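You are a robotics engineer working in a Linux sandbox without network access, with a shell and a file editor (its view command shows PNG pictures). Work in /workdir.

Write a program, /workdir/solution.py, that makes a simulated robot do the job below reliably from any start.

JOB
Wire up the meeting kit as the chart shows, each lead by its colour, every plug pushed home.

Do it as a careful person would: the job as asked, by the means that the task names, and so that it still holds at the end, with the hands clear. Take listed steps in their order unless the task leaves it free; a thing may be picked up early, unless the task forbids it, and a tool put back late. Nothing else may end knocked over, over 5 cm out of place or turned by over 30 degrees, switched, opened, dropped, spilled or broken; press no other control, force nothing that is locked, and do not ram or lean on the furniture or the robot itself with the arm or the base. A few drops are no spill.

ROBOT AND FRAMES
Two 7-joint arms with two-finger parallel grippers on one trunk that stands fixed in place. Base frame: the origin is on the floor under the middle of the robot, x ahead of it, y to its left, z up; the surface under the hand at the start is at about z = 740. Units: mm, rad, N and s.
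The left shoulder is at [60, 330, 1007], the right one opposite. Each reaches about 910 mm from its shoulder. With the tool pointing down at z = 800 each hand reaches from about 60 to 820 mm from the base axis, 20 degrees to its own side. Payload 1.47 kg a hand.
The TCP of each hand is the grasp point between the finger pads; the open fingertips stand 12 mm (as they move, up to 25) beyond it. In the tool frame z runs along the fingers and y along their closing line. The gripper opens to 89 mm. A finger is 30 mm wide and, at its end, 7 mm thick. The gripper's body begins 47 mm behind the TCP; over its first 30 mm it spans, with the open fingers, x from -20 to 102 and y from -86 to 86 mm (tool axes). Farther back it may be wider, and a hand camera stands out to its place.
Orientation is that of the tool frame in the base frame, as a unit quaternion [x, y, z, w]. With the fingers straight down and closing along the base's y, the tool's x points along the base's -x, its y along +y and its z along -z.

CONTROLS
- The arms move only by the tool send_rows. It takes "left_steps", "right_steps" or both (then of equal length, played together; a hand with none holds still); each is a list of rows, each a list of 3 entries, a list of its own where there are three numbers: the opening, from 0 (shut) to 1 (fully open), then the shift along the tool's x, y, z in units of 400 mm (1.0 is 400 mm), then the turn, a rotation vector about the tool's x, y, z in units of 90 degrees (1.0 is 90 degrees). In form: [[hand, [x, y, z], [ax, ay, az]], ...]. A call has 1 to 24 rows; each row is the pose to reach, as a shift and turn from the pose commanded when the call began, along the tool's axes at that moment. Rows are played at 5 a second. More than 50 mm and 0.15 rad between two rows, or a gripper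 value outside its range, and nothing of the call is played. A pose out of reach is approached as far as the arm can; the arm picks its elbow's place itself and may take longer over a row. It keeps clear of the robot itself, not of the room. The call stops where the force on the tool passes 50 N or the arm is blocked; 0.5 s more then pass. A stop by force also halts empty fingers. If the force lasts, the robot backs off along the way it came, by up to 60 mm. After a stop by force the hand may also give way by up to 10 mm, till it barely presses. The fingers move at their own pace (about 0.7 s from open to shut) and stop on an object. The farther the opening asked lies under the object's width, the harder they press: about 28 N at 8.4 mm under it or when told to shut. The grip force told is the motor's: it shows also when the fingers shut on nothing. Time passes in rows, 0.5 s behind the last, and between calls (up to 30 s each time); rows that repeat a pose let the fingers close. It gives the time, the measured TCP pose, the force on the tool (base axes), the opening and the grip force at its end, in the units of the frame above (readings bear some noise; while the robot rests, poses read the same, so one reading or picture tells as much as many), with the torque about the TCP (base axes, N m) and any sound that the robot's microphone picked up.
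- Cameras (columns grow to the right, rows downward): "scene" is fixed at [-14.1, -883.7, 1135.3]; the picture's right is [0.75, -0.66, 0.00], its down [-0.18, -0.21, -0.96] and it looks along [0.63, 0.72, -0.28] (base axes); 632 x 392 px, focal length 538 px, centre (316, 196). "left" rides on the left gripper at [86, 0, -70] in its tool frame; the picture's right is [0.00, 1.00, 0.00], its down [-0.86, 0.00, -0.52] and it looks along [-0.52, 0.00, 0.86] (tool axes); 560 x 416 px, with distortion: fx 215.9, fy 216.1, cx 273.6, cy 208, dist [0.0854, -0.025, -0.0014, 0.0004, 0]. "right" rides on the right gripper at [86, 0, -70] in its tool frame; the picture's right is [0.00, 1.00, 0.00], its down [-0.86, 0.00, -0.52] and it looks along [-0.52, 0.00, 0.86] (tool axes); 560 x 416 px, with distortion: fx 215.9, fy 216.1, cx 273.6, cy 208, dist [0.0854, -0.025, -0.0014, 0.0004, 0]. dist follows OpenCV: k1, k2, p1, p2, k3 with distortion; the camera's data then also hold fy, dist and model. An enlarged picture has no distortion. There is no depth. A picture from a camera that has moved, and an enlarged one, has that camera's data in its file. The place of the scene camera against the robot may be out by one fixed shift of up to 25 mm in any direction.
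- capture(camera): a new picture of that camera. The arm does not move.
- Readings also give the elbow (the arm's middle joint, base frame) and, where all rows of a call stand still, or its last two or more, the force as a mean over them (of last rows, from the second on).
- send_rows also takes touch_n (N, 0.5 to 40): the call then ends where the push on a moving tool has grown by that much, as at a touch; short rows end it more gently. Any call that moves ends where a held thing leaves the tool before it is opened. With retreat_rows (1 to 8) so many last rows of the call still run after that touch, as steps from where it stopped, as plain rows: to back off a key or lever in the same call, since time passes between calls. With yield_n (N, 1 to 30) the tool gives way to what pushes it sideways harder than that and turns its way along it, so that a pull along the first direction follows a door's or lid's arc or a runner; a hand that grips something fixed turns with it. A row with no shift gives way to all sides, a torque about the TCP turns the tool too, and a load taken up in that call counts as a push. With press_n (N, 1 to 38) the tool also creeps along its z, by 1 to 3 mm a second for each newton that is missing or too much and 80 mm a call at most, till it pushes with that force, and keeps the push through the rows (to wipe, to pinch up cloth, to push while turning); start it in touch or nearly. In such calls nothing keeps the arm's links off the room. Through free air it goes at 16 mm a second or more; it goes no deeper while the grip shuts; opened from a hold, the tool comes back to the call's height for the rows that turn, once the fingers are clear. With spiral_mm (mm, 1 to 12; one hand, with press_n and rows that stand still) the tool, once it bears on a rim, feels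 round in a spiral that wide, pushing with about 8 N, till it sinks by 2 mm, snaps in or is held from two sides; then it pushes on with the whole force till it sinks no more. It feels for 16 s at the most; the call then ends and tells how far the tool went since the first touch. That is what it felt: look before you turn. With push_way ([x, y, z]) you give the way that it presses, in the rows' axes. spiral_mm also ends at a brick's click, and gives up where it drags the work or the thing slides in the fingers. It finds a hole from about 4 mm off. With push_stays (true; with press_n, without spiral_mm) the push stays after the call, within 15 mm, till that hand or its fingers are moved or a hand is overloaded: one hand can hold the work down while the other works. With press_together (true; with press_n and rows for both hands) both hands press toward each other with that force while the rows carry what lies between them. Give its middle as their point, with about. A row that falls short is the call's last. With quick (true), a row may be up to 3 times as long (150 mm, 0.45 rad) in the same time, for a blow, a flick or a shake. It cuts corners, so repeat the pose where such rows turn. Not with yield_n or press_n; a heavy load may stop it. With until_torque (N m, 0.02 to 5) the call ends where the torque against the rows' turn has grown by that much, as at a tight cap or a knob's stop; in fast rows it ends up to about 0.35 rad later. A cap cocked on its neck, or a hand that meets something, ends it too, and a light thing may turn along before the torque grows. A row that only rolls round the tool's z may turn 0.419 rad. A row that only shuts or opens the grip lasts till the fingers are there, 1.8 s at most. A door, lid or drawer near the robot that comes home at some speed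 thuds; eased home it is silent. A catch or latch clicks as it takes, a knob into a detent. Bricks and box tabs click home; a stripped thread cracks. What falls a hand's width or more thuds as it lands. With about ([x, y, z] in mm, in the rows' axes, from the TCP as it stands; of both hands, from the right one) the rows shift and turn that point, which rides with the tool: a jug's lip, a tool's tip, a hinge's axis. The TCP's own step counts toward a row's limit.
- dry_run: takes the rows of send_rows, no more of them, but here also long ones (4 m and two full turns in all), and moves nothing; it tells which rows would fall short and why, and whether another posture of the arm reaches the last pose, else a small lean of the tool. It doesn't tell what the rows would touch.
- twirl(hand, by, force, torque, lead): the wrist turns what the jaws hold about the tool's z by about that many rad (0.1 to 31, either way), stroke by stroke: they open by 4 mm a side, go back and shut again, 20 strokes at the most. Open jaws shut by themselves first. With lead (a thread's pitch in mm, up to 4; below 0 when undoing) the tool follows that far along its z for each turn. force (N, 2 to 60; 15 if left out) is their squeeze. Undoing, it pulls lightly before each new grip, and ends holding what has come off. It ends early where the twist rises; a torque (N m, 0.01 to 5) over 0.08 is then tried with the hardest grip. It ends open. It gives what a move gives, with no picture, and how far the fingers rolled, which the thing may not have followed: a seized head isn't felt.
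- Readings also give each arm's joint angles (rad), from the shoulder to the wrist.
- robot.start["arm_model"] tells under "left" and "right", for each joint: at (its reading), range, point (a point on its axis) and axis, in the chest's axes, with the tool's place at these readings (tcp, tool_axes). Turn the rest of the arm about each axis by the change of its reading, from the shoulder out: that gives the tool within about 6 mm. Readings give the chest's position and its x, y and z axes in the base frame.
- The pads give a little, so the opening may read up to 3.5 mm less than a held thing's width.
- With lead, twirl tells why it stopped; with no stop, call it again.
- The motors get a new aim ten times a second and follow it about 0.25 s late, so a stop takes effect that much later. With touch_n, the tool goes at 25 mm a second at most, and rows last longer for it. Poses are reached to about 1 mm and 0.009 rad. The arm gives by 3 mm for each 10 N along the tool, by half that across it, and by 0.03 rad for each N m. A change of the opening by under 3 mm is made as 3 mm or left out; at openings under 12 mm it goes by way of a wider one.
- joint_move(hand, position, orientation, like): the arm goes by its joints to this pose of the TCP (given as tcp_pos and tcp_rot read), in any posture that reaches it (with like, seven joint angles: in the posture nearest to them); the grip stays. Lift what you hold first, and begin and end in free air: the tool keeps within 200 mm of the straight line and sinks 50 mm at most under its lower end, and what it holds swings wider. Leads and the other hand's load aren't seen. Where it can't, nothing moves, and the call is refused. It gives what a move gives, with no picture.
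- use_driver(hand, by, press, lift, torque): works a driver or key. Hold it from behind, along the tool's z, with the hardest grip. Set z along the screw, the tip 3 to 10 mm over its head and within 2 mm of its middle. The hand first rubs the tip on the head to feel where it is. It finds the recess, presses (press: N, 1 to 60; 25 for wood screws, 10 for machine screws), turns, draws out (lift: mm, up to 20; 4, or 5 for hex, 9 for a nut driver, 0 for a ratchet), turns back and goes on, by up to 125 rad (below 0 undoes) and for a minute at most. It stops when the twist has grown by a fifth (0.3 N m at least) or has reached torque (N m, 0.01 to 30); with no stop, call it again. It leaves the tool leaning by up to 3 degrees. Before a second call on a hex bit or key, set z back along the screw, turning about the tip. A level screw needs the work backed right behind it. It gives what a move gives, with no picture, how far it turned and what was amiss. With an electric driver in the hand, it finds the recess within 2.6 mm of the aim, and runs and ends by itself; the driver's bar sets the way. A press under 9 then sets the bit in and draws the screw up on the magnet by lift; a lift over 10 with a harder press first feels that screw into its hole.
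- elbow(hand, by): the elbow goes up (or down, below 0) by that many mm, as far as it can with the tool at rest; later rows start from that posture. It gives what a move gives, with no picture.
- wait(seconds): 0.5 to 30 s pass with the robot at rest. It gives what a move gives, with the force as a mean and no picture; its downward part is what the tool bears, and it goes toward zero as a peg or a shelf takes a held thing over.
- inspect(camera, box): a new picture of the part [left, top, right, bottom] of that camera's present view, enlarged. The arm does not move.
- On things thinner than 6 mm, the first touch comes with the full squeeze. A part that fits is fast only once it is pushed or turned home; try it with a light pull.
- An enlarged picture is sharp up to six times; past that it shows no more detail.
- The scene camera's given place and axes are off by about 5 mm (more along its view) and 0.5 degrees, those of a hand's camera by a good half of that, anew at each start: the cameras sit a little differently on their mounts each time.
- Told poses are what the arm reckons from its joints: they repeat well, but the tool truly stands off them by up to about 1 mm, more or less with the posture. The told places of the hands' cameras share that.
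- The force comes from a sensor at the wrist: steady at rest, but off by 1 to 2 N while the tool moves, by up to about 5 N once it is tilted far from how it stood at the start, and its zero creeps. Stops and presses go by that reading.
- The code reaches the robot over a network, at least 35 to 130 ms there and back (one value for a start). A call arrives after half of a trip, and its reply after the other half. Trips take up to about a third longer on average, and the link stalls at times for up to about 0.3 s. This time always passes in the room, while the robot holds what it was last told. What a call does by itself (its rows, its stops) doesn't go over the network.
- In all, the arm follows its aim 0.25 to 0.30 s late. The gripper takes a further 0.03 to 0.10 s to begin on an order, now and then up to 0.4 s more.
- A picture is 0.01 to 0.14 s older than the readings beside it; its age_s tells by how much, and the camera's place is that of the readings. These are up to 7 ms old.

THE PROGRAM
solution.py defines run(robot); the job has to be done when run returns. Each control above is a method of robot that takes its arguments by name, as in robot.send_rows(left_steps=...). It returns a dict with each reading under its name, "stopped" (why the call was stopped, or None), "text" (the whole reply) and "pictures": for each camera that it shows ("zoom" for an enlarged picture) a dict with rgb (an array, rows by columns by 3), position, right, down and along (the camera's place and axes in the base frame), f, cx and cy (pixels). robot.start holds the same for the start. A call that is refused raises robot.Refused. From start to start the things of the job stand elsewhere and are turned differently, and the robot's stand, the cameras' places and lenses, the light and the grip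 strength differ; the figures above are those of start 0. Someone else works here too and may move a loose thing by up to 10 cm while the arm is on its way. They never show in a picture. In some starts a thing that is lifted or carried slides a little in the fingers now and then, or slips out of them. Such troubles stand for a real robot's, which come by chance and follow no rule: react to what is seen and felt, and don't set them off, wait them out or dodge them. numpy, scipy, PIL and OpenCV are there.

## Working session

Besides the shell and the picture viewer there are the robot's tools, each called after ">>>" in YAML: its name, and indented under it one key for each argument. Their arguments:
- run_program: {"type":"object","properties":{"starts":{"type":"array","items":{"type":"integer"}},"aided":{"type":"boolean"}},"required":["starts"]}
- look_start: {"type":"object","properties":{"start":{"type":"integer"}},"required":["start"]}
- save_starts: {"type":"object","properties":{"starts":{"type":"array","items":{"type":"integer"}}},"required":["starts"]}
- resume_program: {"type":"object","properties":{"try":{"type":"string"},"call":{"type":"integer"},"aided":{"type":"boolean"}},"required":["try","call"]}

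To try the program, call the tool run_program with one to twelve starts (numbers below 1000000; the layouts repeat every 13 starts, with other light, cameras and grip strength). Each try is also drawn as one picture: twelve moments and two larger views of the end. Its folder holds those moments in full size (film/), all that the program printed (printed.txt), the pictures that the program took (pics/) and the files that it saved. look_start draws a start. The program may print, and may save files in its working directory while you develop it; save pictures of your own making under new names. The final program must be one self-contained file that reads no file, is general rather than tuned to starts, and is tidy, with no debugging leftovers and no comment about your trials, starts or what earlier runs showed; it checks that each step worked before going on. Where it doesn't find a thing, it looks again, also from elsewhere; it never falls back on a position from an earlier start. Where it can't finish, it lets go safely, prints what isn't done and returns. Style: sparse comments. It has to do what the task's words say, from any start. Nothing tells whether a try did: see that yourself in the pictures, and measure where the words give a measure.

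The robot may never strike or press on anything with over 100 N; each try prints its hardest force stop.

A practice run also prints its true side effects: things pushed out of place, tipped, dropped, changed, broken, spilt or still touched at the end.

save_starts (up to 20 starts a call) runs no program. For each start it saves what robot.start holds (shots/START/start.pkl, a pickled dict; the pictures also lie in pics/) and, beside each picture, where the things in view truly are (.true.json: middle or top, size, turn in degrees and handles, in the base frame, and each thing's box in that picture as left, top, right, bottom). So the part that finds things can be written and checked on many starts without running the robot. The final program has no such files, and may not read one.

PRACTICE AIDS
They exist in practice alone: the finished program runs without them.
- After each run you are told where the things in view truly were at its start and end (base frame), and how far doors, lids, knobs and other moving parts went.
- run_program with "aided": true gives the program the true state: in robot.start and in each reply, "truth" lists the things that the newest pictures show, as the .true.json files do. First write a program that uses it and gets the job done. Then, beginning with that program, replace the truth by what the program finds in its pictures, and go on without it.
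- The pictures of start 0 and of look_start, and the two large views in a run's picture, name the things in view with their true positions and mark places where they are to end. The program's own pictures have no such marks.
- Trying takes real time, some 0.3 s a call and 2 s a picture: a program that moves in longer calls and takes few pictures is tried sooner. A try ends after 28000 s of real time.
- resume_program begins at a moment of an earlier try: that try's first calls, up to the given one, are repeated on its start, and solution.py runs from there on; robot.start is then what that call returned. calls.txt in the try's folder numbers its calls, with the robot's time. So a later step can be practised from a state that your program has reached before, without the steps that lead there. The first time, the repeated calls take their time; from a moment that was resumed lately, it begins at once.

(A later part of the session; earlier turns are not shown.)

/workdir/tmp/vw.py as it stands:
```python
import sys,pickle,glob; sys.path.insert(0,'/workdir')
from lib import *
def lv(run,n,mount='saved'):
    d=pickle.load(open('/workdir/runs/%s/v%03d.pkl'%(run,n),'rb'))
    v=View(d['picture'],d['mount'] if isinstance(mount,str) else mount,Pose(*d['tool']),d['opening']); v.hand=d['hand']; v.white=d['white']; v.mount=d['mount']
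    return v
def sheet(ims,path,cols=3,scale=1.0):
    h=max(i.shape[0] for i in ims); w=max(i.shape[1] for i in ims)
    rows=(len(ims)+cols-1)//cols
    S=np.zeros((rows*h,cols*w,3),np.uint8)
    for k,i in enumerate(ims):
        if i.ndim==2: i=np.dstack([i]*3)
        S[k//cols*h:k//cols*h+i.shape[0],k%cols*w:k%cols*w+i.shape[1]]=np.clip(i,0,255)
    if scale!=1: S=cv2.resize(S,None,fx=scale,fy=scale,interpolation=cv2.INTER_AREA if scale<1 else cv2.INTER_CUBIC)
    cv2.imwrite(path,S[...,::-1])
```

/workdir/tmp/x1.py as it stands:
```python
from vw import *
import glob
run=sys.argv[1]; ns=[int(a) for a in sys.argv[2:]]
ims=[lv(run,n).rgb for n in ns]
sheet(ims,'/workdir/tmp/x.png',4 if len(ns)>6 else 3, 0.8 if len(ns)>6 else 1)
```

>>> run_program:
  starts: [5,6,7,8,9,10,11,12,13,17]
  aided: true

```text
start 5: the program ran to its end; ended at 692 s after 455 calls; force stops 0; side effects: none; picture: runs/015_start5/film.png
truly, at the start (base frame, mm): red lead middle [332.0, 160.0, 729.0]; red plug middle [460.0, 339.0, 746.0], turned -91.0 degrees; red plug middle [445.0, -31.0, 746.0], turned -94.0 degrees; blue lead middle [368.0, 104.0, 743.0]; blue plug middle [427.0, 253.0, 747.0], turned -74.0 degrees; blue plug middle [496.0, 7.0, 747.0], turned -74.0 degrees; yellow lead middle [400.0, 120.0, 742.0]; yellow plug middle [450.0, 204.0, 747.0], turned -76.0 degrees; yellow plug middle [483.0, 68.0, 747.0], turned -76.0 degrees; green lead middle [453.0, -351.0, 743.0]; green plug middle [547.0, -155.0, 746.0], turned -87.0 degrees; green plug middle [567.0, -525.0, 746.0], turned -87.0 degrees; orange lead middle [341.0, -288.0, 742.0]; orange plug middle [432.0, -157.0, 746.0], turned -88.0 degrees; orange plug middle [441.0, -412.0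, 746.0], turned -88.0 degrees; black lead middle [481.0, -356.0, 742.0]
truly, at the end (base frame, mm): red lead middle [459.0, 123.0, 751.0]; red plug middle [585.0, 305.0, 768.0], turned -90.0 degrees; red plug middle [585.0, -48.0, 768.0], turned -90.0 degrees; blue lead middle [474.0, 49.0, 751.0]; blue plug middle [586.0, 96.0, 768.0], turned -90.0 degrees; blue plug middle [586.0, -6.0, 768.0], turned -90.0 degrees; yellow lead middle [511.0, 175.0, 760.0]; yellow plug middle [586.0, 215.0, 768.0], turned -90.0 degrees; yellow plug middle [586.0, 135.0, 768.0], turned -89.0 degrees; green lead middle [486.0, -317.0, 749.0]; green plug middle [587.0, -90.0, 768.0], turned -90.0 degrees; green plug middle [587.0, -470.0, 768.0], turned -90.0 degrees; orange lead middle [479.0, -270.0, 754.0]; orange plug middle [584.0, -174.0, 768.0], turned -90.0 degrees; orange plug middle [584.0, -362.0, 768.0], turned -89.0 degrees; black lead middle [521.0, -182.0, 761.0]
   left 0.0 [ 448.8  113.  1012.3] F [0. 0. 0.] o 88.7 j7 -2.628 el 320.9  
   right 0.0 [ 410.8 -213.1 1036.2] F [0. 0. 0.] o 88.7 j7 -2.409 el -472.9  
All plugs are home.

start 6: the program ran to its end; ended at 696 s after 443 calls; force stops 0; side effects: none; picture: runs/015_start6/film.png
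truly, at the start (base frame, mm): red lead middle [390.0, 122.0, 736.0]; red plug middle [511.0, 308.0, 746.0], turned -89.0 degrees; red plug middle [517.0, -62.0, 746.0], turned -89.0 degrees; blue lead middle [431.0, 131.0, 743.0]; blue plug middle [523.0, 262.0, 747.0], turned -88.0 degrees; blue plug middle [533.0, 7.0, 747.0], turned -88.0 degrees; yellow lead middle [436.0, 149.0, 742.0]; yellow plug middle [517.0, 202.0, 747.0], turned -103.0 degrees; yellow plug middle [487.0, 66.0, 747.0], turned -103.0 degrees; green lead middle [447.0, -302.0, 742.0]; green plug middle [554.0, -108.0, 746.0], turned -83.0 degrees; green plug middle [586.0, -477.0, 746.0], turned -85.0 degrees; orange lead middle [415.0, -256.0, 744.0]; orange plug middle [556.0, -185.0, 746.0], turned -116.0 degrees; orange plug middle [445.0, -411.0, 746.0], turned -116.0 degrees; black lead middle [516.0, -318.0, 742.0]
truly, at the end (base frame, mm): red lead middle [509.0, 122.0, 750.0]; red plug middle [635.0, 305.0, 768.0], turned -90.0 degrees; red plug middle [635.0, -48.0, 768.0], turned -90.0 degrees; blue lead middle [525.0, 57.0, 752.0]; blue plug middle [636.0, 96.0, 769.0], turned -90.0 degrees; blue plug middle [636.0, -6.0, 768.0], turned -90.0 degrees; yellow lead middle [561.0, 175.0, 760.0]; yellow plug middle [636.0, 215.0, 768.0], turned -90.0 degrees; yellow plug middle [636.0, 136.0, 768.0], turned -89.0 degrees; green lead middle [514.0, -286.0, 749.0]; green plug middle [637.0, -90.0, 768.0], turned -90.0 degrees; green plug middle [637.0, -470.0, 768.0], turned -90.0 degrees; orange lead middle [529.0, -266.0, 755.0]; orange plug middle [634.0, -174.0, 768.0], turned -90.0 degrees; orange plug middle [634.0, -362.0, 769.0], turned -90.0 degrees; black lead middle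 [566.0, -195.0, 762.0]
   left 0.0 [ 444.6  127.5 1030.7] F [0. 0. 0.] o 88.8 j7 -2.595 el 344.0  
   right 0.0 [ 420.  -194.5 1018.8] F [0. 0. 0.] o 88.8 j7 -2.421 el -452.1  
All plugs are home.

start 7: the program ran to its end; ended at 535 s after 374 calls; force stops 0; side effects: none; picture: runs/015_start7/film.png
truly, at the start (base frame, mm): red lead middle [479.0, 133.0, 742.0]; red plug middle [566.0, 336.0, 746.0], turned -80.0 degrees; red plug middle [632.0, -28.0, 746.0], turned -80.0 degrees; blue lead middle [430.0, 112.0, 743.0]; blue plug middle [496.0, 254.0, 748.0], turned -79.0 degrees; blue plug middle [555.0, 5.0, 747.0], turned -81.0 degrees; yellow lead middle [543.0, 62.0, 742.0]; yellow plug middle [561.0, 153.0, 747.0], turned -54.0 degrees; yellow plug middle [643.0, 39.0, 747.0], turned -54.0 degrees; green lead middle [485.0, -339.0, 743.0]; green plug middle [590.0, -143.0, 746.0], turned -82.0 degrees; green plug middle [626.0, -511.0, 746.0], turned -85.0 degrees; orange lead middle [468.0, -285.0, 743.0]; orange plug middle [592.0, -184.0, 746.0], turned -104.0 degrees; orange plug middle [529.0, -431.0, 747.0], turned -105.0 degrees; black lead middle [556.0, -343.0, 742.0]
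truly, at the end (base frame, mm): red lead middle [556.0, 129.0, 749.0]; red plug middle [685.0, 305.0, 768.0], turned -90.0 degrees; red plug middle [685.0, -48.0, 768.0], turned -90.0 degrees; blue lead middle [574.0, 49.0, 754.0]; blue plug middle [686.0, 96.0, 768.0], turned -91.0 degrees; blue plug middle [686.0, -6.0, 768.0], turned -90.0 degrees; yellow lead middle [612.0, 186.0, 761.0]; yellow plug middle [686.0, 215.0, 768.0], turned -91.0 degrees; yellow plug middle [686.0, 136.0, 768.0], turned -90.0 degrees; green lead middle [566.0, -285.0, 749.0]; green plug middle [687.0, -90.0, 768.0], turned -90.0 degrees; green plug middle [687.0, -470.0, 768.0], turned -90.0 degrees; orange lead middle [579.0, -265.0, 754.0]; orange plug middle [684.0, -174.0, 768.0], turned -91.0 degrees; orange plug middle [684.0, -362.0, 769.0], turned -90.0 degrees; black lead middle [616.0, -195.0, 762.0]
   left 0.0 [ 445.7  124.4 1058.4] F [0. 0. 0.] o 88.8 j7 -2.625 el 333.1  
   right 0.0 [ 463.6 -275.9  987.9] F [0. 0. 0.] o 88.8 j7 -2.646 el -447.9  
All plugs are home.

start 8: the program ran to its end; ended at 70 s after 49 calls; force stops 0; side effects: none; picture: runs/015_start8/film.png
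truly, at the start (base frame, mm): red lead middle [511.0, 164.0, 743.0]; red plug middle [649.0, 341.0, 746.0], turned -90.0 degrees; red plug middle [617.0, -27.0, 746.0], turned -98.0 degrees; blue lead middle [504.0, 142.0, 744.0]; blue plug middle [598.0, 277.0, 747.0], turned -82.0 degrees; blue plug middle [605.0, 25.0, 747.0], turned -86.0 degrees; yellow lead middle [512.0, 155.0, 742.0]; yellow plug middle [592.0, 200.0, 747.0], turned -113.0 degrees; yellow plug middle [558.0, 63.0, 747.0], turned -113.0 degrees; green lead middle [503.0, -318.0, 743.0]; green plug middle [628.0, -143.0, 746.0], turned -97.0 degrees; green plug middle [611.0, -513.0, 746.0], turned -95.0 degrees; orange lead middle [473.0, -310.0, 743.0]; orange plug middle [567.0, -183.0, 746.0], turned -89.0 degrees; orange plug middle [570.0, -437.0, 746.0], turned -90.0 degrees; black lead middle [578.0, -372.0, 742.0]
truly, at the end (base frame, mm): red lead middle [511.0, 164.0, 743.0]; red plug middle [649.0, 341.0, 746.0], turned -90.0 degrees; red plug middle [617.0, -27.0, 746.0], turned -98.0 degrees; blue lead middle [504.0, 142.0, 744.0]; blue plug middle [598.0, 277.0, 747.0], turned -82.0 degrees; blue plug middle [605.0, 25.0, 747.0], turned -86.0 degrees; yellow lead middle [511.0, 155.0, 742.0]; yellow plug middle [592.0, 203.0, 747.0], turned -109.0 degrees; yellow plug middle [558.0, 63.0, 747.0], turned -112.0 degrees; green lead middle [503.0, -318.0, 743.0]; green plug middle [628.0, -143.0, 746.0], turned -97.0 degrees; green plug middle [611.0, -513.0, 746.0], turned -95.0 degrees; orange lead middle [473.0, -310.0, 743.0]; orange plug middle [567.0, -183.0, 746.0], turned -89.0 degrees; orange plug middle [570.0, -437.0, 746.0], turned -90.0 degrees; black lead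 middle [578.0, -372.0, 742.0]
   left 0.0 [ 430.2  170.  1042.4] F [0. 0. 0.] o 88.7 j7 -2.676 el 357.8  
   right 0.0 [ 393.2 -243.4 1068.9] F [0. 0. 0.] o 88.7 j7 -2.421 el -494.2  
Not done: all leads

start 9: the program ran to its end; ended at 88 s after 50 calls; force stops 0; side effects: none; picture: runs/015_start9/film.png
truly, at the start (base frame, mm): red lead middle [472.0, 319.0, 742.0]; red plug middle [576.0, 515.0, 746.0], turned -84.0 degrees; red plug middle [612.0, 146.0, 746.0], turned -84.0 degrees; blue lead middle [394.0, 259.0, 743.0]; blue plug middle [466.0, 402.0, 747.0], turned -79.0 degrees; blue plug middle [513.0, 152.0, 747.0], turned -79.0 degrees; yellow lead middle [493.0, 325.0, 742.0]; yellow plug middle [585.0, 359.0, 747.0], turned -116.0 degrees; yellow plug middle [524.0, 232.0, 747.0], turned -116.0 degrees; green lead middle [431.0, -193.0, 742.0]; green plug middle [546.0, -1.0, 746.0], turned -87.0 degrees; green plug middle [566.0, -371.0, 746.0], turned -87.0 degrees; orange lead middle [496.0, -184.0, 742.0]; orange plug middle [592.0, -57.0, 746.0], turned -90.0 degrees; orange plug middle [590.0, -312.0, 746.0], turned -90.0 degrees; black lead middle [510.0, -189.0, 742.0]
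truly, at the end (base frame, mm): red lead middle [472.0, 319.0, 742.0]; red plug middle [576.0, 515.0, 746.0], turned -84.0 degrees; red plug middle [612.0, 146.0, 746.0], turned -84.0 degrees; blue lead middle [394.0, 259.0, 743.0]; blue plug middle [466.0, 402.0, 747.0], turned -79.0 degrees; blue plug middle [513.0, 152.0, 747.0], turned -79.0 degrees; yellow lead middle [493.0, 325.0, 742.0]; yellow plug middle [585.0, 359.0, 747.0], turned -116.0 degrees; yellow plug middle [524.0, 232.0, 747.0], turned -116.0 degrees; green lead middle [431.0, -193.0, 742.0]; green plug middle [546.0, -1.0, 746.0], turned -87.0 degrees; green plug middle [566.0, -371.0, 746.0], turned -87.0 degrees; orange lead middle [496.0, -184.0, 742.0]; orange plug middle [592.0, -57.0, 746.0], turned -90.0 degrees; orange plug middle [590.0, -312.0, 746.0], turned -90.0 degrees; black lead middle [510.0, -189.0, 742.0]
   left 0.0 [ 510.5  389.8 1031. ] F [0. 0. 0.] o 88.7 j7 2.712 el 238.2  
   right 0.0 [461.7 -38.8 997.6] F [0. 0. 0.] o 88.7 j7 -2.503 el -291.0  
Not done: all leads

start 10: the program ran to its end; ended at 549 s after 383 calls; force stops 0; side effects: none; picture: runs/015_start10/film.png
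truly, at the start (base frame, mm): red lead middle [412.0, 80.0, 725.0]; red plug middle [466.0, 295.0, 746.0], turned -70.0 degrees; red plug middle [586.0, -55.0, 746.0], turned -72.0 degrees; blue lead middle [420.0, 109.0, 738.0]; blue plug middle [509.0, 242.0, 747.0], turned -87.0 degrees; blue plug middle [523.0, -13.0, 747.0], turned -86.0 degrees; yellow lead middle [549.0, 164.0, 742.0]; yellow plug middle [639.0, 202.0, 747.0], turned -113.0 degrees; yellow plug middle [583.0, 73.0, 747.0], turned -113.0 degrees; green lead middle [474.0, -308.0, 742.0]; green plug middle [615.0, -135.0, 746.0], turned -95.0 degrees; green plug middle [581.0, -504.0, 746.0], turned -95.0 degrees; orange lead middle [515.0, -291.0, 742.0]; orange plug middle [625.0, -174.0, 746.0], turned -98.0 degrees; orange plug middle [593.0, -426.0, 746.0], turned -94.0 degrees; black lead middle [526.0, -315.0, 744.0]
truly, at the end (base frame, mm): red lead middle [559.0, 123.0, 750.0]; red plug middle [685.0, 305.0, 768.0], turned -90.0 degrees; red plug middle [685.0, -48.0, 768.0], turned -90.0 degrees; blue lead middle [575.0, 55.0, 752.0]; blue plug middle [686.0, 96.0, 769.0], turned -90.0 degrees; blue plug middle [686.0, -6.0, 768.0], turned -89.0 degrees; yellow lead middle [611.0, 176.0, 760.0]; yellow plug middle [686.0, 215.0, 768.0], turned -90.0 degrees; yellow plug middle [686.0, 136.0, 768.0], turned -90.0 degrees; green lead middle [562.0, -276.0, 749.0]; green plug middle [687.0, -90.0, 768.0], turned -90.0 degrees; green plug middle [687.0, -470.0, 768.0], turned -90.0 degrees; orange lead middle [628.0, -227.0, 758.0]; orange plug middle [684.0, -174.0, 769.0], turned -90.0 degrees; orange plug middle [684.0, -362.0, 768.0], turned -91.0 degrees; black lead middle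 [615.0, -198.0, 761.0]
   left 0.0 [ 421.   192.5 1024.7] F [0. 0. 0.] o 88.8 j7 -2.698 el 369.0  
   right 0.0 [ 430.7 -170.2 1051.2] F [0. 0. 0.] o 88.8 j7 -2.428 el -429.2  
All plugs are home.

start 11: the program ran to its end; ended at 642 s after 418 calls; force stops 1, the hardest at 50 N; side effects: none; picture: runs/015_start11/film.png
truly, at the start (base frame, mm): red lead middle [448.0, 208.0, 742.0]; red plug middle [583.0, 384.0, 746.0], turned -94.0 degrees; red plug middle [557.0, 15.0, 746.0], turned -94.0 degrees; blue lead middle [340.0, 145.0, 743.0]; blue plug middle [446.0, 265.0, 747.0], turned -94.0 degrees; blue plug middle [428.0, 11.0, 747.0], turned -94.0 degrees; yellow lead middle [484.0, 183.0, 742.0]; yellow plug middle [567.0, 235.0, 747.0], turned -103.0 degrees; yellow plug middle [534.0, 99.0, 747.0], turned -103.0 degrees; green lead middle [351.0, -367.0, 741.0]; green plug middle [394.0, -148.0, 746.0], turned -67.0 degrees; green plug middle [538.0, -489.0, 746.0], turned -67.0 degrees; orange lead middle [380.0, -294.0, 742.0]; orange plug middle [479.0, -169.0, 746.0], turned -92.0 degrees; orange plug middle [471.0, -424.0, 746.0], turned -92.0 degrees; black lead middle [494.0, -310.0, 742.0]
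truly, at the end (base frame, mm): red lead middle [464.0, 122.0, 750.0]; red plug middle [585.0, 305.0, 768.0], turned -90.0 degrees; red plug middle [585.0, -48.0, 768.0], turned -90.0 degrees; blue lead middle [474.0, 49.0, 753.0]; blue plug middle [586.0, 96.0, 768.0], turned -91.0 degrees; blue plug middle [586.0, -6.0, 768.0], turned -90.0 degrees; yellow lead middle [511.0, 175.0, 761.0]; yellow plug middle [586.0, 215.0, 768.0], turned -90.0 degrees; yellow plug middle [586.0, 136.0, 768.0], turned -90.0 degrees; green lead middle [462.0, -283.0, 749.0]; green plug middle [587.0, -90.0, 768.0], turned -90.0 degrees; green plug middle [587.0, -470.0, 768.0], turned -90.0 degrees; orange lead middle [479.0, -267.0, 753.0]; orange plug middle [584.0, -174.0, 768.0], turned -90.0 degrees; orange plug middle [584.0, -362.0, 769.0], turned -90.0 degrees; black lead middle [516.0, -195.0, 762.0]
   left 0.0 [442.8 136.4 994. ] F [0. 0. 0.] o 88.8 j7 -2.642 el 335.0  
   right 0.0 [ 395.9 -239.9 1081.7] F [0. 0. 0.] o 88.8 j7 -2.428 el -488.0  
All plugs are home.

start 12: the program ran to its end; ended at 485 s after 347 calls; force stops 0; side effects: none; picture: runs/015_start12/film.png
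truly, at the start (base frame, mm): red lead middle [425.0, 151.0, 734.0]; red plug middle [495.0, 360.0, 746.0], turned -76.0 degrees; red plug middle [589.0, 2.0, 746.0], turned -75.0 degrees; blue lead middle [479.0, 185.0, 743.0]; blue plug middle [579.0, 310.0, 747.0], turned -92.0 degrees; blue plug middle [572.0, 55.0, 747.0], turned -91.0 degrees; yellow lead middle [584.0, 108.0, 742.0]; yellow plug middle [630.0, 185.0, 747.0], turned -74.0 degrees; yellow plug middle [670.0, 51.0, 747.0], turned -74.0 degrees; green lead middle [506.0, -286.0, 743.0]; green plug middle [584.0, -78.0, 746.0], turned -74.0 degrees; green plug middle [669.0, -438.0, 746.0], turned -77.0 degrees; orange lead middle [511.0, -268.0, 743.0]; orange plug middle [601.0, -140.0, 746.0], turned -89.0 degrees; orange plug middle [614.0, -383.0, 746.0], turned -85.0 degrees; black lead middle [568.0, -238.0, 742.0]
truly, at the end (base frame, mm): red lead middle [555.0, 169.0, 749.0]; red plug middle [685.0, 355.0, 768.0], turned -90.0 degrees; red plug middle [685.0, 2.0, 768.0], turned -90.0 degrees; blue lead middle [575.0, 98.0, 752.0]; blue plug middle [686.0, 146.0, 768.0], turned -91.0 degrees; blue plug middle [686.0, 44.0, 768.0], turned -90.0 degrees; yellow lead middle [613.0, 239.0, 760.0]; yellow plug middle [686.0, 265.0, 768.0], turned -90.0 degrees; yellow plug middle [686.0, 186.0, 768.0], turned -90.0 degrees; green lead middle [566.0, -230.0, 749.0]; green plug middle [687.0, -40.0, 768.0], turned -90.0 degrees; green plug middle [687.0, -420.0, 768.0], turned -90.0 degrees; orange lead middle [579.0, -223.0, 753.0]; orange plug middle [684.0, -124.0, 768.0], turned -90.0 degrees; orange plug middle [684.0, -312.0, 768.0], turned -90.0 degrees; black lead middle [616.0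, -145.0, 763.0]
   left 0.0 [ 430.5  168.8 1071.8] F [0. 0. 0.] o 88.7 j7 -2.677 el 356.9  
   right 0.0 [ 427.3 -177.8 1014.5] F [0. 0. 0.] o 88.7 j7 -2.433 el -434.1  
All plugs are home.

start 13: the program ran to its end; ended at 569 s after 361 calls; force stops 0; side effects: none; picture: runs/015_start13/film.png
truly, at the start (base frame, mm): red lead middle [456.0, 88.0, 742.0]; red plug middle [579.0, 273.0, 746.0], turned -90.0 degrees; red plug middle [577.0, -97.0, 746.0], turned -90.0 degrees; blue lead middle [383.0, 104.0, 741.0]; blue plug middle [490.0, 229.0, 748.0], turned -90.0 degrees; blue plug middle [470.0, -30.0, 747.0], turned -93.0 degrees; yellow lead middle [515.0, 183.0, 742.0]; yellow plug middle [598.0, 233.0, 747.0], turned -105.0 degrees; yellow plug middle [562.0, 98.0, 747.0], turned -105.0 degrees; green lead middle [446.0, -314.0, 742.0]; green plug middle [574.0, -132.0, 746.0], turned -91.0 degrees; green plug middle [566.0, -502.0, 746.0], turned -91.0 degrees; orange lead middle [467.0, -309.0, 742.0]; orange plug middle [542.0, -169.0, 746.0], turned -81.0 degrees; orange plug middle [581.0, -421.0, 746.0], turned -81.0 degrees; black lead middle [547.0, -308.0, 742.0]
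truly, at the end (base frame, mm): red lead middle [507.0, 122.0, 749.0]; red plug middle [635.0, 305.0, 768.0], turned -90.0 degrees; red plug middle [635.0, -48.0, 768.0], turned -90.0 degrees; blue lead middle [526.0, 48.0, 753.0]; blue plug middle [636.0, 96.0, 768.0], turned -91.0 degrees; blue plug middle [636.0, -6.0, 768.0], turned -90.0 degrees; yellow lead middle [561.0, 175.0, 760.0]; yellow plug middle [637.0, 215.0, 768.0], turned -90.0 degrees; yellow plug middle [636.0, 136.0, 768.0], turned -90.0 degrees; green lead middle [511.0, -280.0, 749.0]; green plug middle [637.0, -90.0, 768.0], turned -90.0 degrees; green plug middle [637.0, -470.0, 768.0], turned -90.0 degrees; orange lead middle [529.0, -267.0, 752.0]; orange plug middle [634.0, -174.0, 768.0], turned -90.0 degrees; orange plug middle [634.0, -362.0, 768.0], turned -90.0 degrees; black lead middle [566.0, -195.0, 763.0]
   left 0.0 [ 441.1  139.6 1005.9] F [0. 0. 0.] o 88.9 j7 -2.646 el 338.9  
   right 0.0 [ 423.8 -186.  1009.4] F [0. 0. 0.] o 88.9 j7 -2.426 el -443.0  
All plugs are home.

start 17: the program ran to its end; ended at 1071 s after 607 calls; force stops 0; side effects: none; picture: runs/015_start17/film.png
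truly, at the start (base frame, mm): red lead middle [389.0, 200.0, 734.0]; red plug middle [502.0, 391.0, 746.0], turned -87.0 degrees; red plug middle [520.0, 21.0, 746.0], turned -88.0 degrees; blue lead middle [469.0, 220.0, 743.0]; blue plug middle [587.0, 328.0, 747.0], turned -100.0 degrees; blue plug middle [541.0, 77.0, 747.0], turned -100.0 degrees; yellow lead middle [498.0, 175.0, 742.0]; yellow plug middle [547.0, 259.0, 747.0], turned -77.0 degrees; yellow plug middle [580.0, 123.0, 747.0], turned -77.0 degrees; green lead middle [425.0, -247.0, 742.0]; green plug middle [590.0, -88.0, 746.0], turned -98.0 degrees; green plug middle [512.0, -450.0, 746.0], turned -100.0 degrees; orange lead middle [431.0, -189.0, 745.0]; orange plug middle [476.0, -30.0, 746.0], turned -68.0 degrees; orange plug middle [561.0, -290.0, 746.0], turned -77.0 degrees; black lead middle [519.0, -250.0, 742.0]
truly, at the end (base frame, mm): red lead middle [504.0, 176.0, 749.0]; red plug middle [635.0, 355.0, 768.0], turned -90.0 degrees; red plug middle [635.0, 2.0, 768.0], turned -90.0 degrees; blue lead middle [526.0, 104.0, 752.0]; blue plug middle [636.0, 146.0, 768.0], turned -90.0 degrees; blue plug middle [636.0, 44.0, 768.0], turned -90.0 degrees; yellow lead middle [561.0, 225.0, 760.0]; yellow plug middle [636.0, 265.0, 768.0], turned -90.0 degrees; yellow plug middle [636.0, 186.0, 768.0], turned -89.0 degrees; green lead middle [512.0, -233.0, 749.0]; green plug middle [637.0, -40.0, 768.0], turned -90.0 degrees; green plug middle [637.0, -420.0, 768.0], turned -90.0 degrees; orange lead middle [553.0, -198.0, 758.0]; orange plug middle [634.0, -124.0, 768.0], turned -91.0 degrees; orange plug middle [599.0, -168.0, 754.0], turned 13.0 degrees; black lead middle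 [566.0, -145.0, 759.0]
   left 0.0 [ 427.   178.5 1017.7] F [0. 0. 0.] o 88.8 j7 -2.684 el 361.1  
   right 0.0 [ 423.1 -188.4 1054.9] F [0. 0. 0.] o 88.8 j7 -2.423 el -446.9  
Not done: orange at socket 12
```

```bash
cd /workdir; bash tmp/sm.sh 015_start8 015_start9 015_start17 015_start11 015_start5 015_start6 | cut -c1-230
```

```text
## 015_start8
 board [700. 304. 768.] 0.0 0.826 STOP table left 740.246 STOP table right 740.557 calib 37 0.248 chartNO chartNO chartNO chartNO chartNO Stopped: the chart couldn't be read end 69.6
## 015_start9
 board [648. 452. 768.] 0.0 0.718 STOP table left 736.554 STOP table right 739.654 STOP table left 736.654 STOP table right 739.746 STOP table left 736.454 STOP table right 739.746 Stopped: the table's height is unclear end 87.6
## 015_start17
 board [652. 356. 768.] 0.0 0.727 STOP table left 739.949 STOP table right 740.654 calib 35 0.113 chartOK
  54.0 yellow 2 L p14 c1.25/0.95 g0 w-0.3 h0.31/0.76 h-0.51/0.63 o(-0.35,-0.5,0.93) <snap -13.9>
  88.2 green 12 R p19 c1.22/0.95 g0 w0.0 h-0.92/0.69 h0.47/0.70 o(-1.16,-0.7,0.93) <snap -16.>
 133.6 blue 5 L p24 c1.12/1.0 g0 w0.2 h0.05/0.71 h-0.12/0.71 o(-0.17,-0.64,0.93) <snap -16.>
 169.6 red 6 L p29 c1.20/0.69 g0 w-0.1 h0.24/0.68 h0.54/0.72 o(-0.53,-0.45,0.92) <snap -11.1>
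 204.2 green 7 R p34 c1.23/0.89 g0 w0.0 h-0.69/0.68 h0.38/0.64 o(-0.15,0.24,0.92) <snap -8.3>
 235.5 black 8 R p39 c1.20/0.98 g0 w-0.3 h-0.98/0.22 h0.26/0.32 o(-0.27,0.28,0.96) <snap -12.4>
 273.8 orange 9 R p44 c1.25/0.91 g0 w0.2 h-0.81/0.75 h0.84/0.77 o(-0.11,0.21,0.96) <snap -15.4>
 312.5 black 10 R p49 c1.16/0.95 g0 w-0.3 h-1.32/0.27 h0.3/0.32 o(-0.12,-0.35,0.96) <snap -12.>
 348.3 orange 11 R p54 c1.13/0.37 SETBACK
 359.7 orange 11 R p57 c1.13/0.37 SETBACK
 371.1 blue 3 L p60 c1.16/0.9 gS slide [-16.25  13.71   0.  ] STOP SETBACK
 386.7 yellow 1 L p63 c1.24/1.0 g7 w0.2 set down 15.2 SETBACK
 406.2 yellow 1 L p66 c1.25/0.98 g0 w0.2 h0.18/0.67 h-0.69/0.79 o(-0.68,-0.17,0.93) <snap -13.6>
 448.3 blue 3 L p71 c1.22/1.0 g0 w0.2 h-0.13/0.73 h0.1/0.73 o(-0.35,-0.23,0.93) <snap -7.9>
 485.7 red 0 L p76 c1.21/0.95 g0 w0.1 h0.54/0.58 h0.56/0.81 o(-0.27,0.32,0.90) <snap -8.2>
 531.6 orange 11 R p81 c1.13/0.38 SETBACK
 542.8 orange 11 R p84 c1.14/0.37 SETBACK
 554.0 orange 11 R p87 c1.15/0.37 SETBACK survey1
 595.0 orange 11 R p98 c1.25/0.68 R p99 c1.16/0.44 SETBACK survey1
 643.6 orange 11 R p110 c1.25/0.70 R p111 c1.16/0.39 SETBACK survey1
 692.9 orange 11 R p122 c1.25/0.69 R p123 c1.15/0.40 SETBACK survey1
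 743.0 orange 11 R p134 c1.25/0.69 R p135 c1.16/0.32 SETBACK survey1
 792.1 orange 11 R p146 c1.25/0.69 R p147 c1.15/0.42 SETBACK survey1
 840.5 orange 11 R p158 c1.25/0.69 R p159 c1.15/0.33 SETBACK survey1
 888.0 orange 11 R p170 c1.25/0.61 R p171 c1.08/0.36 SETBACK survey1
 935.7 orange 11 R p182 c1.25/0.61 R p183 c1.11/0.34 SETBACK survey1
 984.6 orange 11 R p194 c1.25/0.68 R p195 c1.16/0.39 SETBACK survey1 survey2 survey3 Stopped: no plug is left that can be taken end 1071.5
## 015_start11
 board [596. 306. 768.] 0.0 0.781 STOP table left 740.549 STOP table right 738.949 calib 37 0.156 chartOK
  56.6 yellow 2 L p14 c1.25/0.93 g0 w0.2 h-1.49/0.69 h-0.4/0.60 o(-0.16,-0.4,0.94) <snap -11.4>
  93.2 green 12 R p19 c1.22/0.85 g0 w0.0 h0.43/0.81 h0.38/0.87 o(-0.85,-1.15,0.91) <snap -17.>
 132.4 yellow 1 L p24 c1.24/0.99 g0 w-0.2 h-0.94/0.68 h-0.45/0.64 o(-0.21,-0.15,0.93) <snap -8.8>
 175.0 blue 3 L p29 c1.17/1.0 g0 STOP SETBACK
 186.2 red 0 L p32 c0.97/0.88 g2 w-0.3 h-0.98/0.72 h-0.52/0.83 o(0.38,-0.3,0.91) <snap -8.1>
 229.2 blue 3 L p37 c1.19/1.0 g0 w-0.2 h-1.87/0.67 h-0.59/0.55 o(0.1,-0.17,0.94) <snap -12.5>
 271.6 orange 9 R p42 c1.25/0.83 g0 w-0.2 h0.24/0.74 h1.07/0.72 o(-0.81,-0.83,0.95) <snap -17.8>
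 312.3 black 8 R p47 c1.18/0.82 g0 w0.2 h-0.45/0.34 h-0.37/0.30 o(-0.38,-1.43,0.95) <snap -15.7>
 348.4 black 10 R p52 c1.24/0.88 g0 w0.2 h-0.08/0.30 h0.74/0.32 o(-0.44,-1.01,0.95) <snap -9.3>
 377.9 orange 11 R p57 c1.24/0.95 g0 w-0.2 h-0.62/0.86 h1.22/0.99 o(-0.63,-1.27,0.96) <snap -17.4>
 415.6 green 7 R p62 c1.22/0.99 g0 w0.0 h1.51/0.67 h0.62/0.71 o(-0.61,1.54,0.90) <snap -12.8>
 458.1 red 6 R p67 c1.18/0.81 g0 w-0.3 h-0.01/0.70 h0.53/0.67 o(-0.46,-0.76,0.90) <snap -17.>
 491.4 blue 5 R p72 c0.96/0.75 R p73 c1.00/0.76 R p74 c0.97/0.76 SETBACK
 506.0 blue 5 R p77 c0.95/0.75 R p78 c1.01/0.77 R p79 c0.97/0.75 SETBACK
 520.6 blue 5 R p82 c0.96/0.76 R p83 c1.02/0.77 R p84 c0.93/0.90 g2 STOP SETBACK
 540.2 blue 5 R p87 c1.05/0.84 g0 STOP SETBACK
 551.3 blue 5 R p90 c1.08/0.81 g1 STOP SETBACK
 562.5 blue 5 R p93 c1.07/0.80 g4 w0.2 set down 15.2 SETBACK
 584.6 blue 5 L p96 c1.22/1.0 g0 w0.2 h-1.31/0.65 h0.03/0.77 o(0.23,-0.33,0.93) <snap -14.>
 v0:-0.42/1.0 v1:-0.75/0.98 v2:0.37/0.93 v3:0.17/1.0 v5:0.4/0.99 v6:-0.43/1.0 v7:-0.17/0.93 v8:-0.38/0.53 v9:0.4/0.96 v10:0.76/0.63 v11:0.16/0.82 v12:-1.11/0.93 end 642.2
## 015_start5
 board [596. 310. 768.] 0.0 0.811 STOP table left 740.346 STOP table right 740.154 calib 36 0.109 chartOK
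  56.5 yellow 2 L p14 c1.25/0.98 g0 w-0.1 h-1.13/0.69 h-0.57/0.67 o(0.12,-0.11,0.93) <snap -12.8>
  93.8 green 12 R p19 c1.23/1.0 g0 w0.1 h0.01/0.90 h-0.05/0.88 o(-0.35,0.32,0.89) <snap -17.2>
 142.8 red 0 L p24 c1.19/0.64 g0 w0.3 h-1.03/0.74 h-0.55/0.8 o(0.45,-0.44,0.92) <snap -16.6>
 184.8 orange 11 R p29 c1.25/0.85 g1 w-0.3 h0.23/0.80 h0.61/0.70 o(-0.75,0.32,0.94) <snap -15.4>
 222.9 red 6 R p34 c1.20/0.69 g5 w-0.3 set down 12.7 SETBACK
 244.9 blue 5 L p37 c1.13/1.0 g0 w-0.1 h-0.68/0.68 h-0.45/0.73 o(-0.01,0.34,0.93) <snap -17.9>
 287.8 red 6 R p42 c1.18/0.69 g0 w-0.3 h-0.32/0.66 h-0.34/0.63 o(0.28,-0.24,0.90) <snap -16.4>
 325.9 blue 3 L p47 c1.15/0.98 gS slide [28.08 35.1   0.  ] STOP STOP SETBACK
 341.8 yellow 1 L p50 c1.25/1.0 gS slide [ -0.95 -21.24   0.  ] STOP SETBACK
 357.8 yellow 1 L p53 c1.25/1.0 g6 STOP SETBACK
 368.8 blue 3 L p56 c1.13/0.99 gS slide [38.98 17.57  0.  ] STOP STOP SETBACK
 383.9 black 8 R p59 c1.24/0.85 g0 w-0.2 h-0.12/0.23 h0.71/0.28 o(0.31,0.05,0.94) <snap -14.6>
 423.1 black 10 R p64 c1.25/0.92 g0 w-0.2 h-0.2/0.23 h0.43/0.31 o(0.27,0.28,0.94) <snap -10.8>
 454.6 blue 3 L p69 c1.20/0.98 gS slide [43.4  11.68  0.  ] STOP STOP SETBACK
 469.5 yellow 1 L p72 c1.25/1.0 gS slide [ -1.56 -21.2    0.  ] STOP SETBACK
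 485.2 yellow 1 L p75 c1.25/1.0 g4 STOP SETBACK
 496.1 yellow 1 L p78 c1.25/1.0 g3 w-0.1 set down 14.9 SETBACK
 515.1 blue 3 L p81 c1.20/0.99 g1 w-0.1 h-0.48/0.72 h-0.37/0.74 o(0.02,0.,0.94) <snap -11.2>
 556.0 yellow 1 L p86 c1.25/1.0 g0 w-0.1 h-0.21/0.78 h-0.28/0.74 o(-0.06,-0.02,0.94) <snap -12.8>
 591.9 green 7 R p91 c1.18/0.98 g0 w0.1 h1.11/0.73 h0.59/0.84 o(0.27,-0.12,0.90) <snap -15.2>
 629.7 orange 9 R p96 c1.25/0.89 g0 w0.1 h0.11/0.69 h0.58/0.72 o(0.38,0.08,0.94) <snap -20.5>
 v0:-0.47/0.95 v1:0.16/1.0 v2:0.3/1.0 v3:0.74/1.0 v5:-0.18/1.0 v6:-0.16/0.99 v7:-0.2/0.83 v8:-1.14/0.55 v9:0.74/0.96 v10:1.57/0.60 v11:0.61/0.81 v12:0.73/0.91 end 691.5
## 015_start6
 board [648. 306. 768.] 0.0 0.78 STOP table left 740.157 STOP table right 740.346 calib 36 0.19 chartOK
  58.5 green 12 R p14 c1.16/0.96 g0 w0.0 h-0.83/0.81 h-0.11/0.79 o(-1.33,-0.58,0.92) <snap -13.>
 101.8 orange 9 R p19 c1.24/0.87 g0 w0.2 h-0.64/0.64 h0.42/0.73 o(-0.41,0.04,0.96) <snap -14.8>
 136.3 yellow 2 L p24 c1.24/0.93 g0 w0.2 h-0.56/0.76 h0.83/0.63 o(-0.65,-0.24,0.93) <snap -10.1>
 174.3 blue 5 L p29 c1.13/1.0 g0 w-0.2 h-0.27/0.79 h0.38/0.81 o(-0.79,-0.58,0.93) <snap -12.9>
 211.7 red 6 R p34 c1.20/0.75 g0 w0.2 h-1.54/0.66 h0.64/0.73 o(0.17,0.45,0.89) <snap -17.6>
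 252.5 green 7 R p39 c1.21/0.86 g0 w0.0 h-0.34/0.75 h0.27/0.72 o(0.08,0.11,0.90) <snap -8.>
 290.4 black 8 R p44 c1.25/0.91 g0 w0.2 h-0.81/0.24 h0.44/0.35 o(-0.29,-0.05,0.94) <snap -12.2>
 326.4 black 10 R p49 c1.23/0.84 g0 w-0.2 h-0.75/0.28 h-0.18/0.17 o(-0.78,-0.51,0.95) <snap -9.6>
 357.5 red 0 L p54 c1.19/0.76 g0 w-0.2 h0.43/0.85 h-0.04/0.81 o(-0.49,0.03,0.9) <snap -10.9>
 404.7 blue 3 L p59 c1.20/1.0 gS slide [ 5.98 20.4   0.  ] STOP SETBACK
 420.5 yellow 1 L p62 c1.25/1.0 g0 STOP SETBACK
 431.8 yellow 1 L p65 c1.25/1.0 g6 w-8.6 set down 6.4 STOP SETBACK
 452.4 orange 11 R p68 c1.25/0.84 g5 w0.2 set down 17.2 SETBACK
 476.5 orange 11 R p71 c1.25/0.88 g0 w-0.2 h-0.55/0.64 h-0.1/0.61 o(-1.27,-0.82,0.96) <snap -9.2>
 519.0 blue 3 L p76 c1.24/0.92 gS slide [-20.25   6.49   0.  ] STOP SETBACK
 534.7 yellow 1 L p79 c1.25/1.0 g6 w-7.4 set down 7.6 SETBACK
 554.7 yellow 1 L p82 c1.25/1.0 g0 w-0.2 h-0.08/0.8 h0.07/0.72 o(-0.52,-0.08,0.92) <snap -13.3>
 590.5 blue 3 L p87 c1.25/0.99 gS slide [ -1.96 -21.17   0.  ] STOP SETBACK
 606.2 blue 3 L p90 c1.20/0.98 g3 w-0.2 set down 14.8 SETBACK
 629.4 blue 3 L p93 c1.09/1.0 g0 w-0.2 h-0.28/0.74 h-0.33/0.67 o(-0.51,-0.49,0.93) <snap -26.5>
 v0:-0.09/1.0 v1:0.77/1.0 v2:0.09/0.96 v3:-0.26/1.0 v5:0.7/1.0 v6:0.34/1.0 v7:0.28/0.93 v8:0.02/0.62 v9:0.69/0.98 v10:0.51/0.54 v11:0.5/0.82 v12:-0.54/0.94 end 695.4
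```

```bash
cd /workdir; head -40 runs/015_start9/log.txt | cut -c1-150; grep -B5 "^table" runs/015_start11/log.txt | cut -c1-150;  grep -B4 "^table" runs/010_start2/log.txt | cut -c1-150; cd tmp; python3 x1.py 015_start8 11 12 13 14 15
```

```text
board [648. 452. 768.] 0.0 0.718
   left 5.4 [ 498.2  290.8 1000.5] F [0.1 0.  0. ] o 88.7 j7 2.751 el 170.0  
   pic 1 left 216
   right 7.7 [ 497.9 -290.1 1000.1] F [-0.2  0.2 -0.3] o 88.7 j7 -2.8 el -362.0  
   left 15.5 [584.2 194.7 845.3] F [ 0.1  0.1 -0.1] o 88.7 j7 -2.793 el 291.0  
   left 16.9 [584.1 195.2 800. ] F [-0.1  0.1  0. ] o 23.9 j7 -2.791 el 287.2  
   left 20.6 [583.9 195.4 761.5] F [-0.2  0.1  0.7] o 23.9 j7 -2.786 el 284.0  stopped in row 15 (left hand): the force on the tool changed by as much
   left 21.8 [584.1 195.2 761.5] F [-2.1  0.5  5.7] o 23.9 j7 -2.784 el 283.1  
table left 736.554
   left 23.2 [583.  195.2 838.3] F [ 0.   0.1 -0.1] o 88.7 j7 -2.779 el 293.0  
   pic 2 right 216
   left 24.2 [583.3 194.7 841.8] F [-0.1  0.  -0.1] o 88.7 j7 -2.779 el 293.9  
   left 26.1 [ 498.   290.  1000.4] F [ 0.  -0.1 -0.1] o 88.7 j7 -2.796 el 363.0  
   right 27.9 [ 557.3 -170.6  845.1] F [-0.3 -0.1 -0.7] o 88.7 j7 -2.724 el -288.0  
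   right 29.3 [ 558.2 -170.6  799.5] F [0.1 0.  0. ] o 23.9 j7 -2.723 el -282.0  
   right 32.7 [ 558.1 -170.5  764.6] F [0.  0.1 0.4] o 23.9 j7 -2.717 el -277.9  stopped in row 14 (right hand): the force on the tool changed by as m
   right 34.0 [ 558.1 -170.4  764.6] F [-2.6 -0.6  6. ] o 23.9 j7 -2.717 el -277.9  
table right 739.654
   right 35.4 [ 557.5 -170.7  841.4] F [-0.2 -0.4 -0.6] o 88.7 j7 -2.714 el -290.3  
   pic 3 left 216
   right 36.4 [ 557.8 -170.7  844.6] F [-0.3 -0.4 -0.1] o 88.7 j7 -2.714 el -290.1  
   right 38.4 [ 498.2 -290.5 1000.2] F [-0.4  0.  -0.1] o 88.7 j7 -2.803 el -363.1  
   left 40.2 [498.2 100.4 844.7] F [ 0.   0.2 -0.1] o 88.7 j7 -2.562 el 272.0  
   left 41.6 [498.5 100.7 800.1] F [-0.1 -0.1  0. ] o 23.6 j7 -2.566 el 260.9  
   left 45.2 [497.7 100.8 761.6] F [-0.2  0.3  0.5] o 23.6 j7 -2.562 el 252.0  stopped in row 15 (left hand): the force on the tool changed by as much
   left 46.4 [497.9 100.6 761.6] F [-3.1  0.3  6.2] o 23.9 j7 -2.562 el 252.0  
table left 736.654
   left 47.8 [496.8 101.7 838.5] F [-0.1  0.  -0.2] o 88.7 j7 -2.555 el 274.0  
   pic 4 right 216
   left 48.8 [497.5 101.4 842. ] F [ 0.   0.1 -0.3] o 88.7 j7 -2.555 el 273.9  
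   left 50.7 [ 497.6  290.7 1000.7] F [ 0.3 -0.2  0.3] o 88.7 j7 -2.8 el 363.1  
   right 52.4 [ 536.  -180.9  844.3] F [-0.3  0.3 -0.7] o 88.7 j7 -2.747 el -292.1  
   right 53.8 [ 535.7 -181.1  799.4] F [-0.2  0.1 -0.2] o 23.6 j7 -2.74 el -284.9  
   right 57.3 [ 536.5 -181.1  764.8] F [-0.1 -0.3  0. ] o 23.6 j7 -2.738 el -280.0  stopped in row 14 (right hand): the force on the tool changed by a
   right 58.5 [ 536.6 -181.   764.7] F [-2.5 -0.9  5.8] o 23.6 j7 -2.74 el -280.1  
table right 739.746
   right 60.0 [ 535.9 -181.3  841.6] F [-0.3  0.2 -0.5] o 88.7 j7 -2.737 el -293.1  
   pic 5 left 216
   right 61.0 [ 536. -181.  844.] F [-0.3 -0.2 -0.5] o 88.7 j7 -2.737 el -294.0  
   right 62.8 [ 497.7 -290.4 1000.8] F [ 0.  -0.2 -0.4] o 88.7 j7 -2.8 el -363.0  
   right 7.5 [ 446.  -290.6  999.6] F [-0.3  0.1  0.5] o 88.8 j7 -2.782 el -369.9  
   left 9.8 [509.4 171.8 844.5] F [ 0.2 -0.2  0.2] o 88.8 j7 -2.702 el 294.0  
   left 12.0 [510.4 171.  800.4] F [-0.3  0.3 -0.2] o 23.7 j7 -2.698 el 286.1  
   left 15.4 [509.7 171.1 765.6] F [0.4 0.1 0.4] o 23.7 j7 -2.695 el 279.8  stopped in row 14 (left hand): the force on the tool changed by as much as
   left 16.6 [509.8 171.  765.5] F [-2.6  0.6  6.3] o 23.7 j7 -2.695 el 280.1  
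table left 740.549
--
   left 20.7 [ 446.4  290.  1000.6] F [ 0.1 -0.1  0. ] o 88.8 j7 -2.815 el 357.1  
   right 22.4 [ 534.  -170.2  844.7] F [-0.1  0.3  0. ] o 88.8 j7 -2.723 el -289.3  
   right 23.9 [ 534.3 -171.4  800.1] F [0.4 0.2 0.1] o 23.7 j7 -2.724 el -282.3  
   right 27.4 [ 533.7 -170.7  763.9] F [0.2 0.3 0.1] o 23.7 j7 -2.719 el -276.0  stopped in row 14 (right hand): the force on the tool changed by as m
   right 28.6 [ 533.6 -170.6  763.9] F [-2.4 -0.7  6.1] o 23.7 j7 -2.721 el -276.0  
table right 738.949
   left 9.5 [618.4 185.1 844.3] F [ 0.1 -0.1 -0.2] o 88.7 j7 -2.791 el 283.0  
   left 10.9 [617.6 185.1 799.9] F [ 0.  -0.3 -0.1] o 24.1 j7 -2.787 el 280.0  
   left 14.3 [618.  185.4 765.3] F [ 0.  -0.1  0.2] o 24.1 j7 -2.782 el 278.0  stopped in row 14 (left hand): the force on the tool changed by as much
   left 15.5 [618.2 185.2 765.3] F [-2.7  0.8  5.4] o 24.1 j7 -2.782 el 278.0  
table left 740.36
--
   right 21.4 [ 610.1 -115.7  846.2] F [ 0.  -0.1  0.2] o 88.7 j7 -2.672 el -260.0  
   right 23.6 [ 609.9 -114.4  800.6] F [0.  0.1 0.2] o 24.1 j7 -2.667 el -255.0  
   right 26.8 [ 609.9 -114.7  766.7] F [ 0.  -0.3  0.6] o 24.1 j7 -2.662 el -252.0  stopped in row 13 (right hand): the force on the tool changed by a
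   right 28.1 [ 610.  -114.5  766.6] F [-2.9 -1.1  5.8] o 24.1 j7 -2.658 el -250.9  
table right 741.66
```

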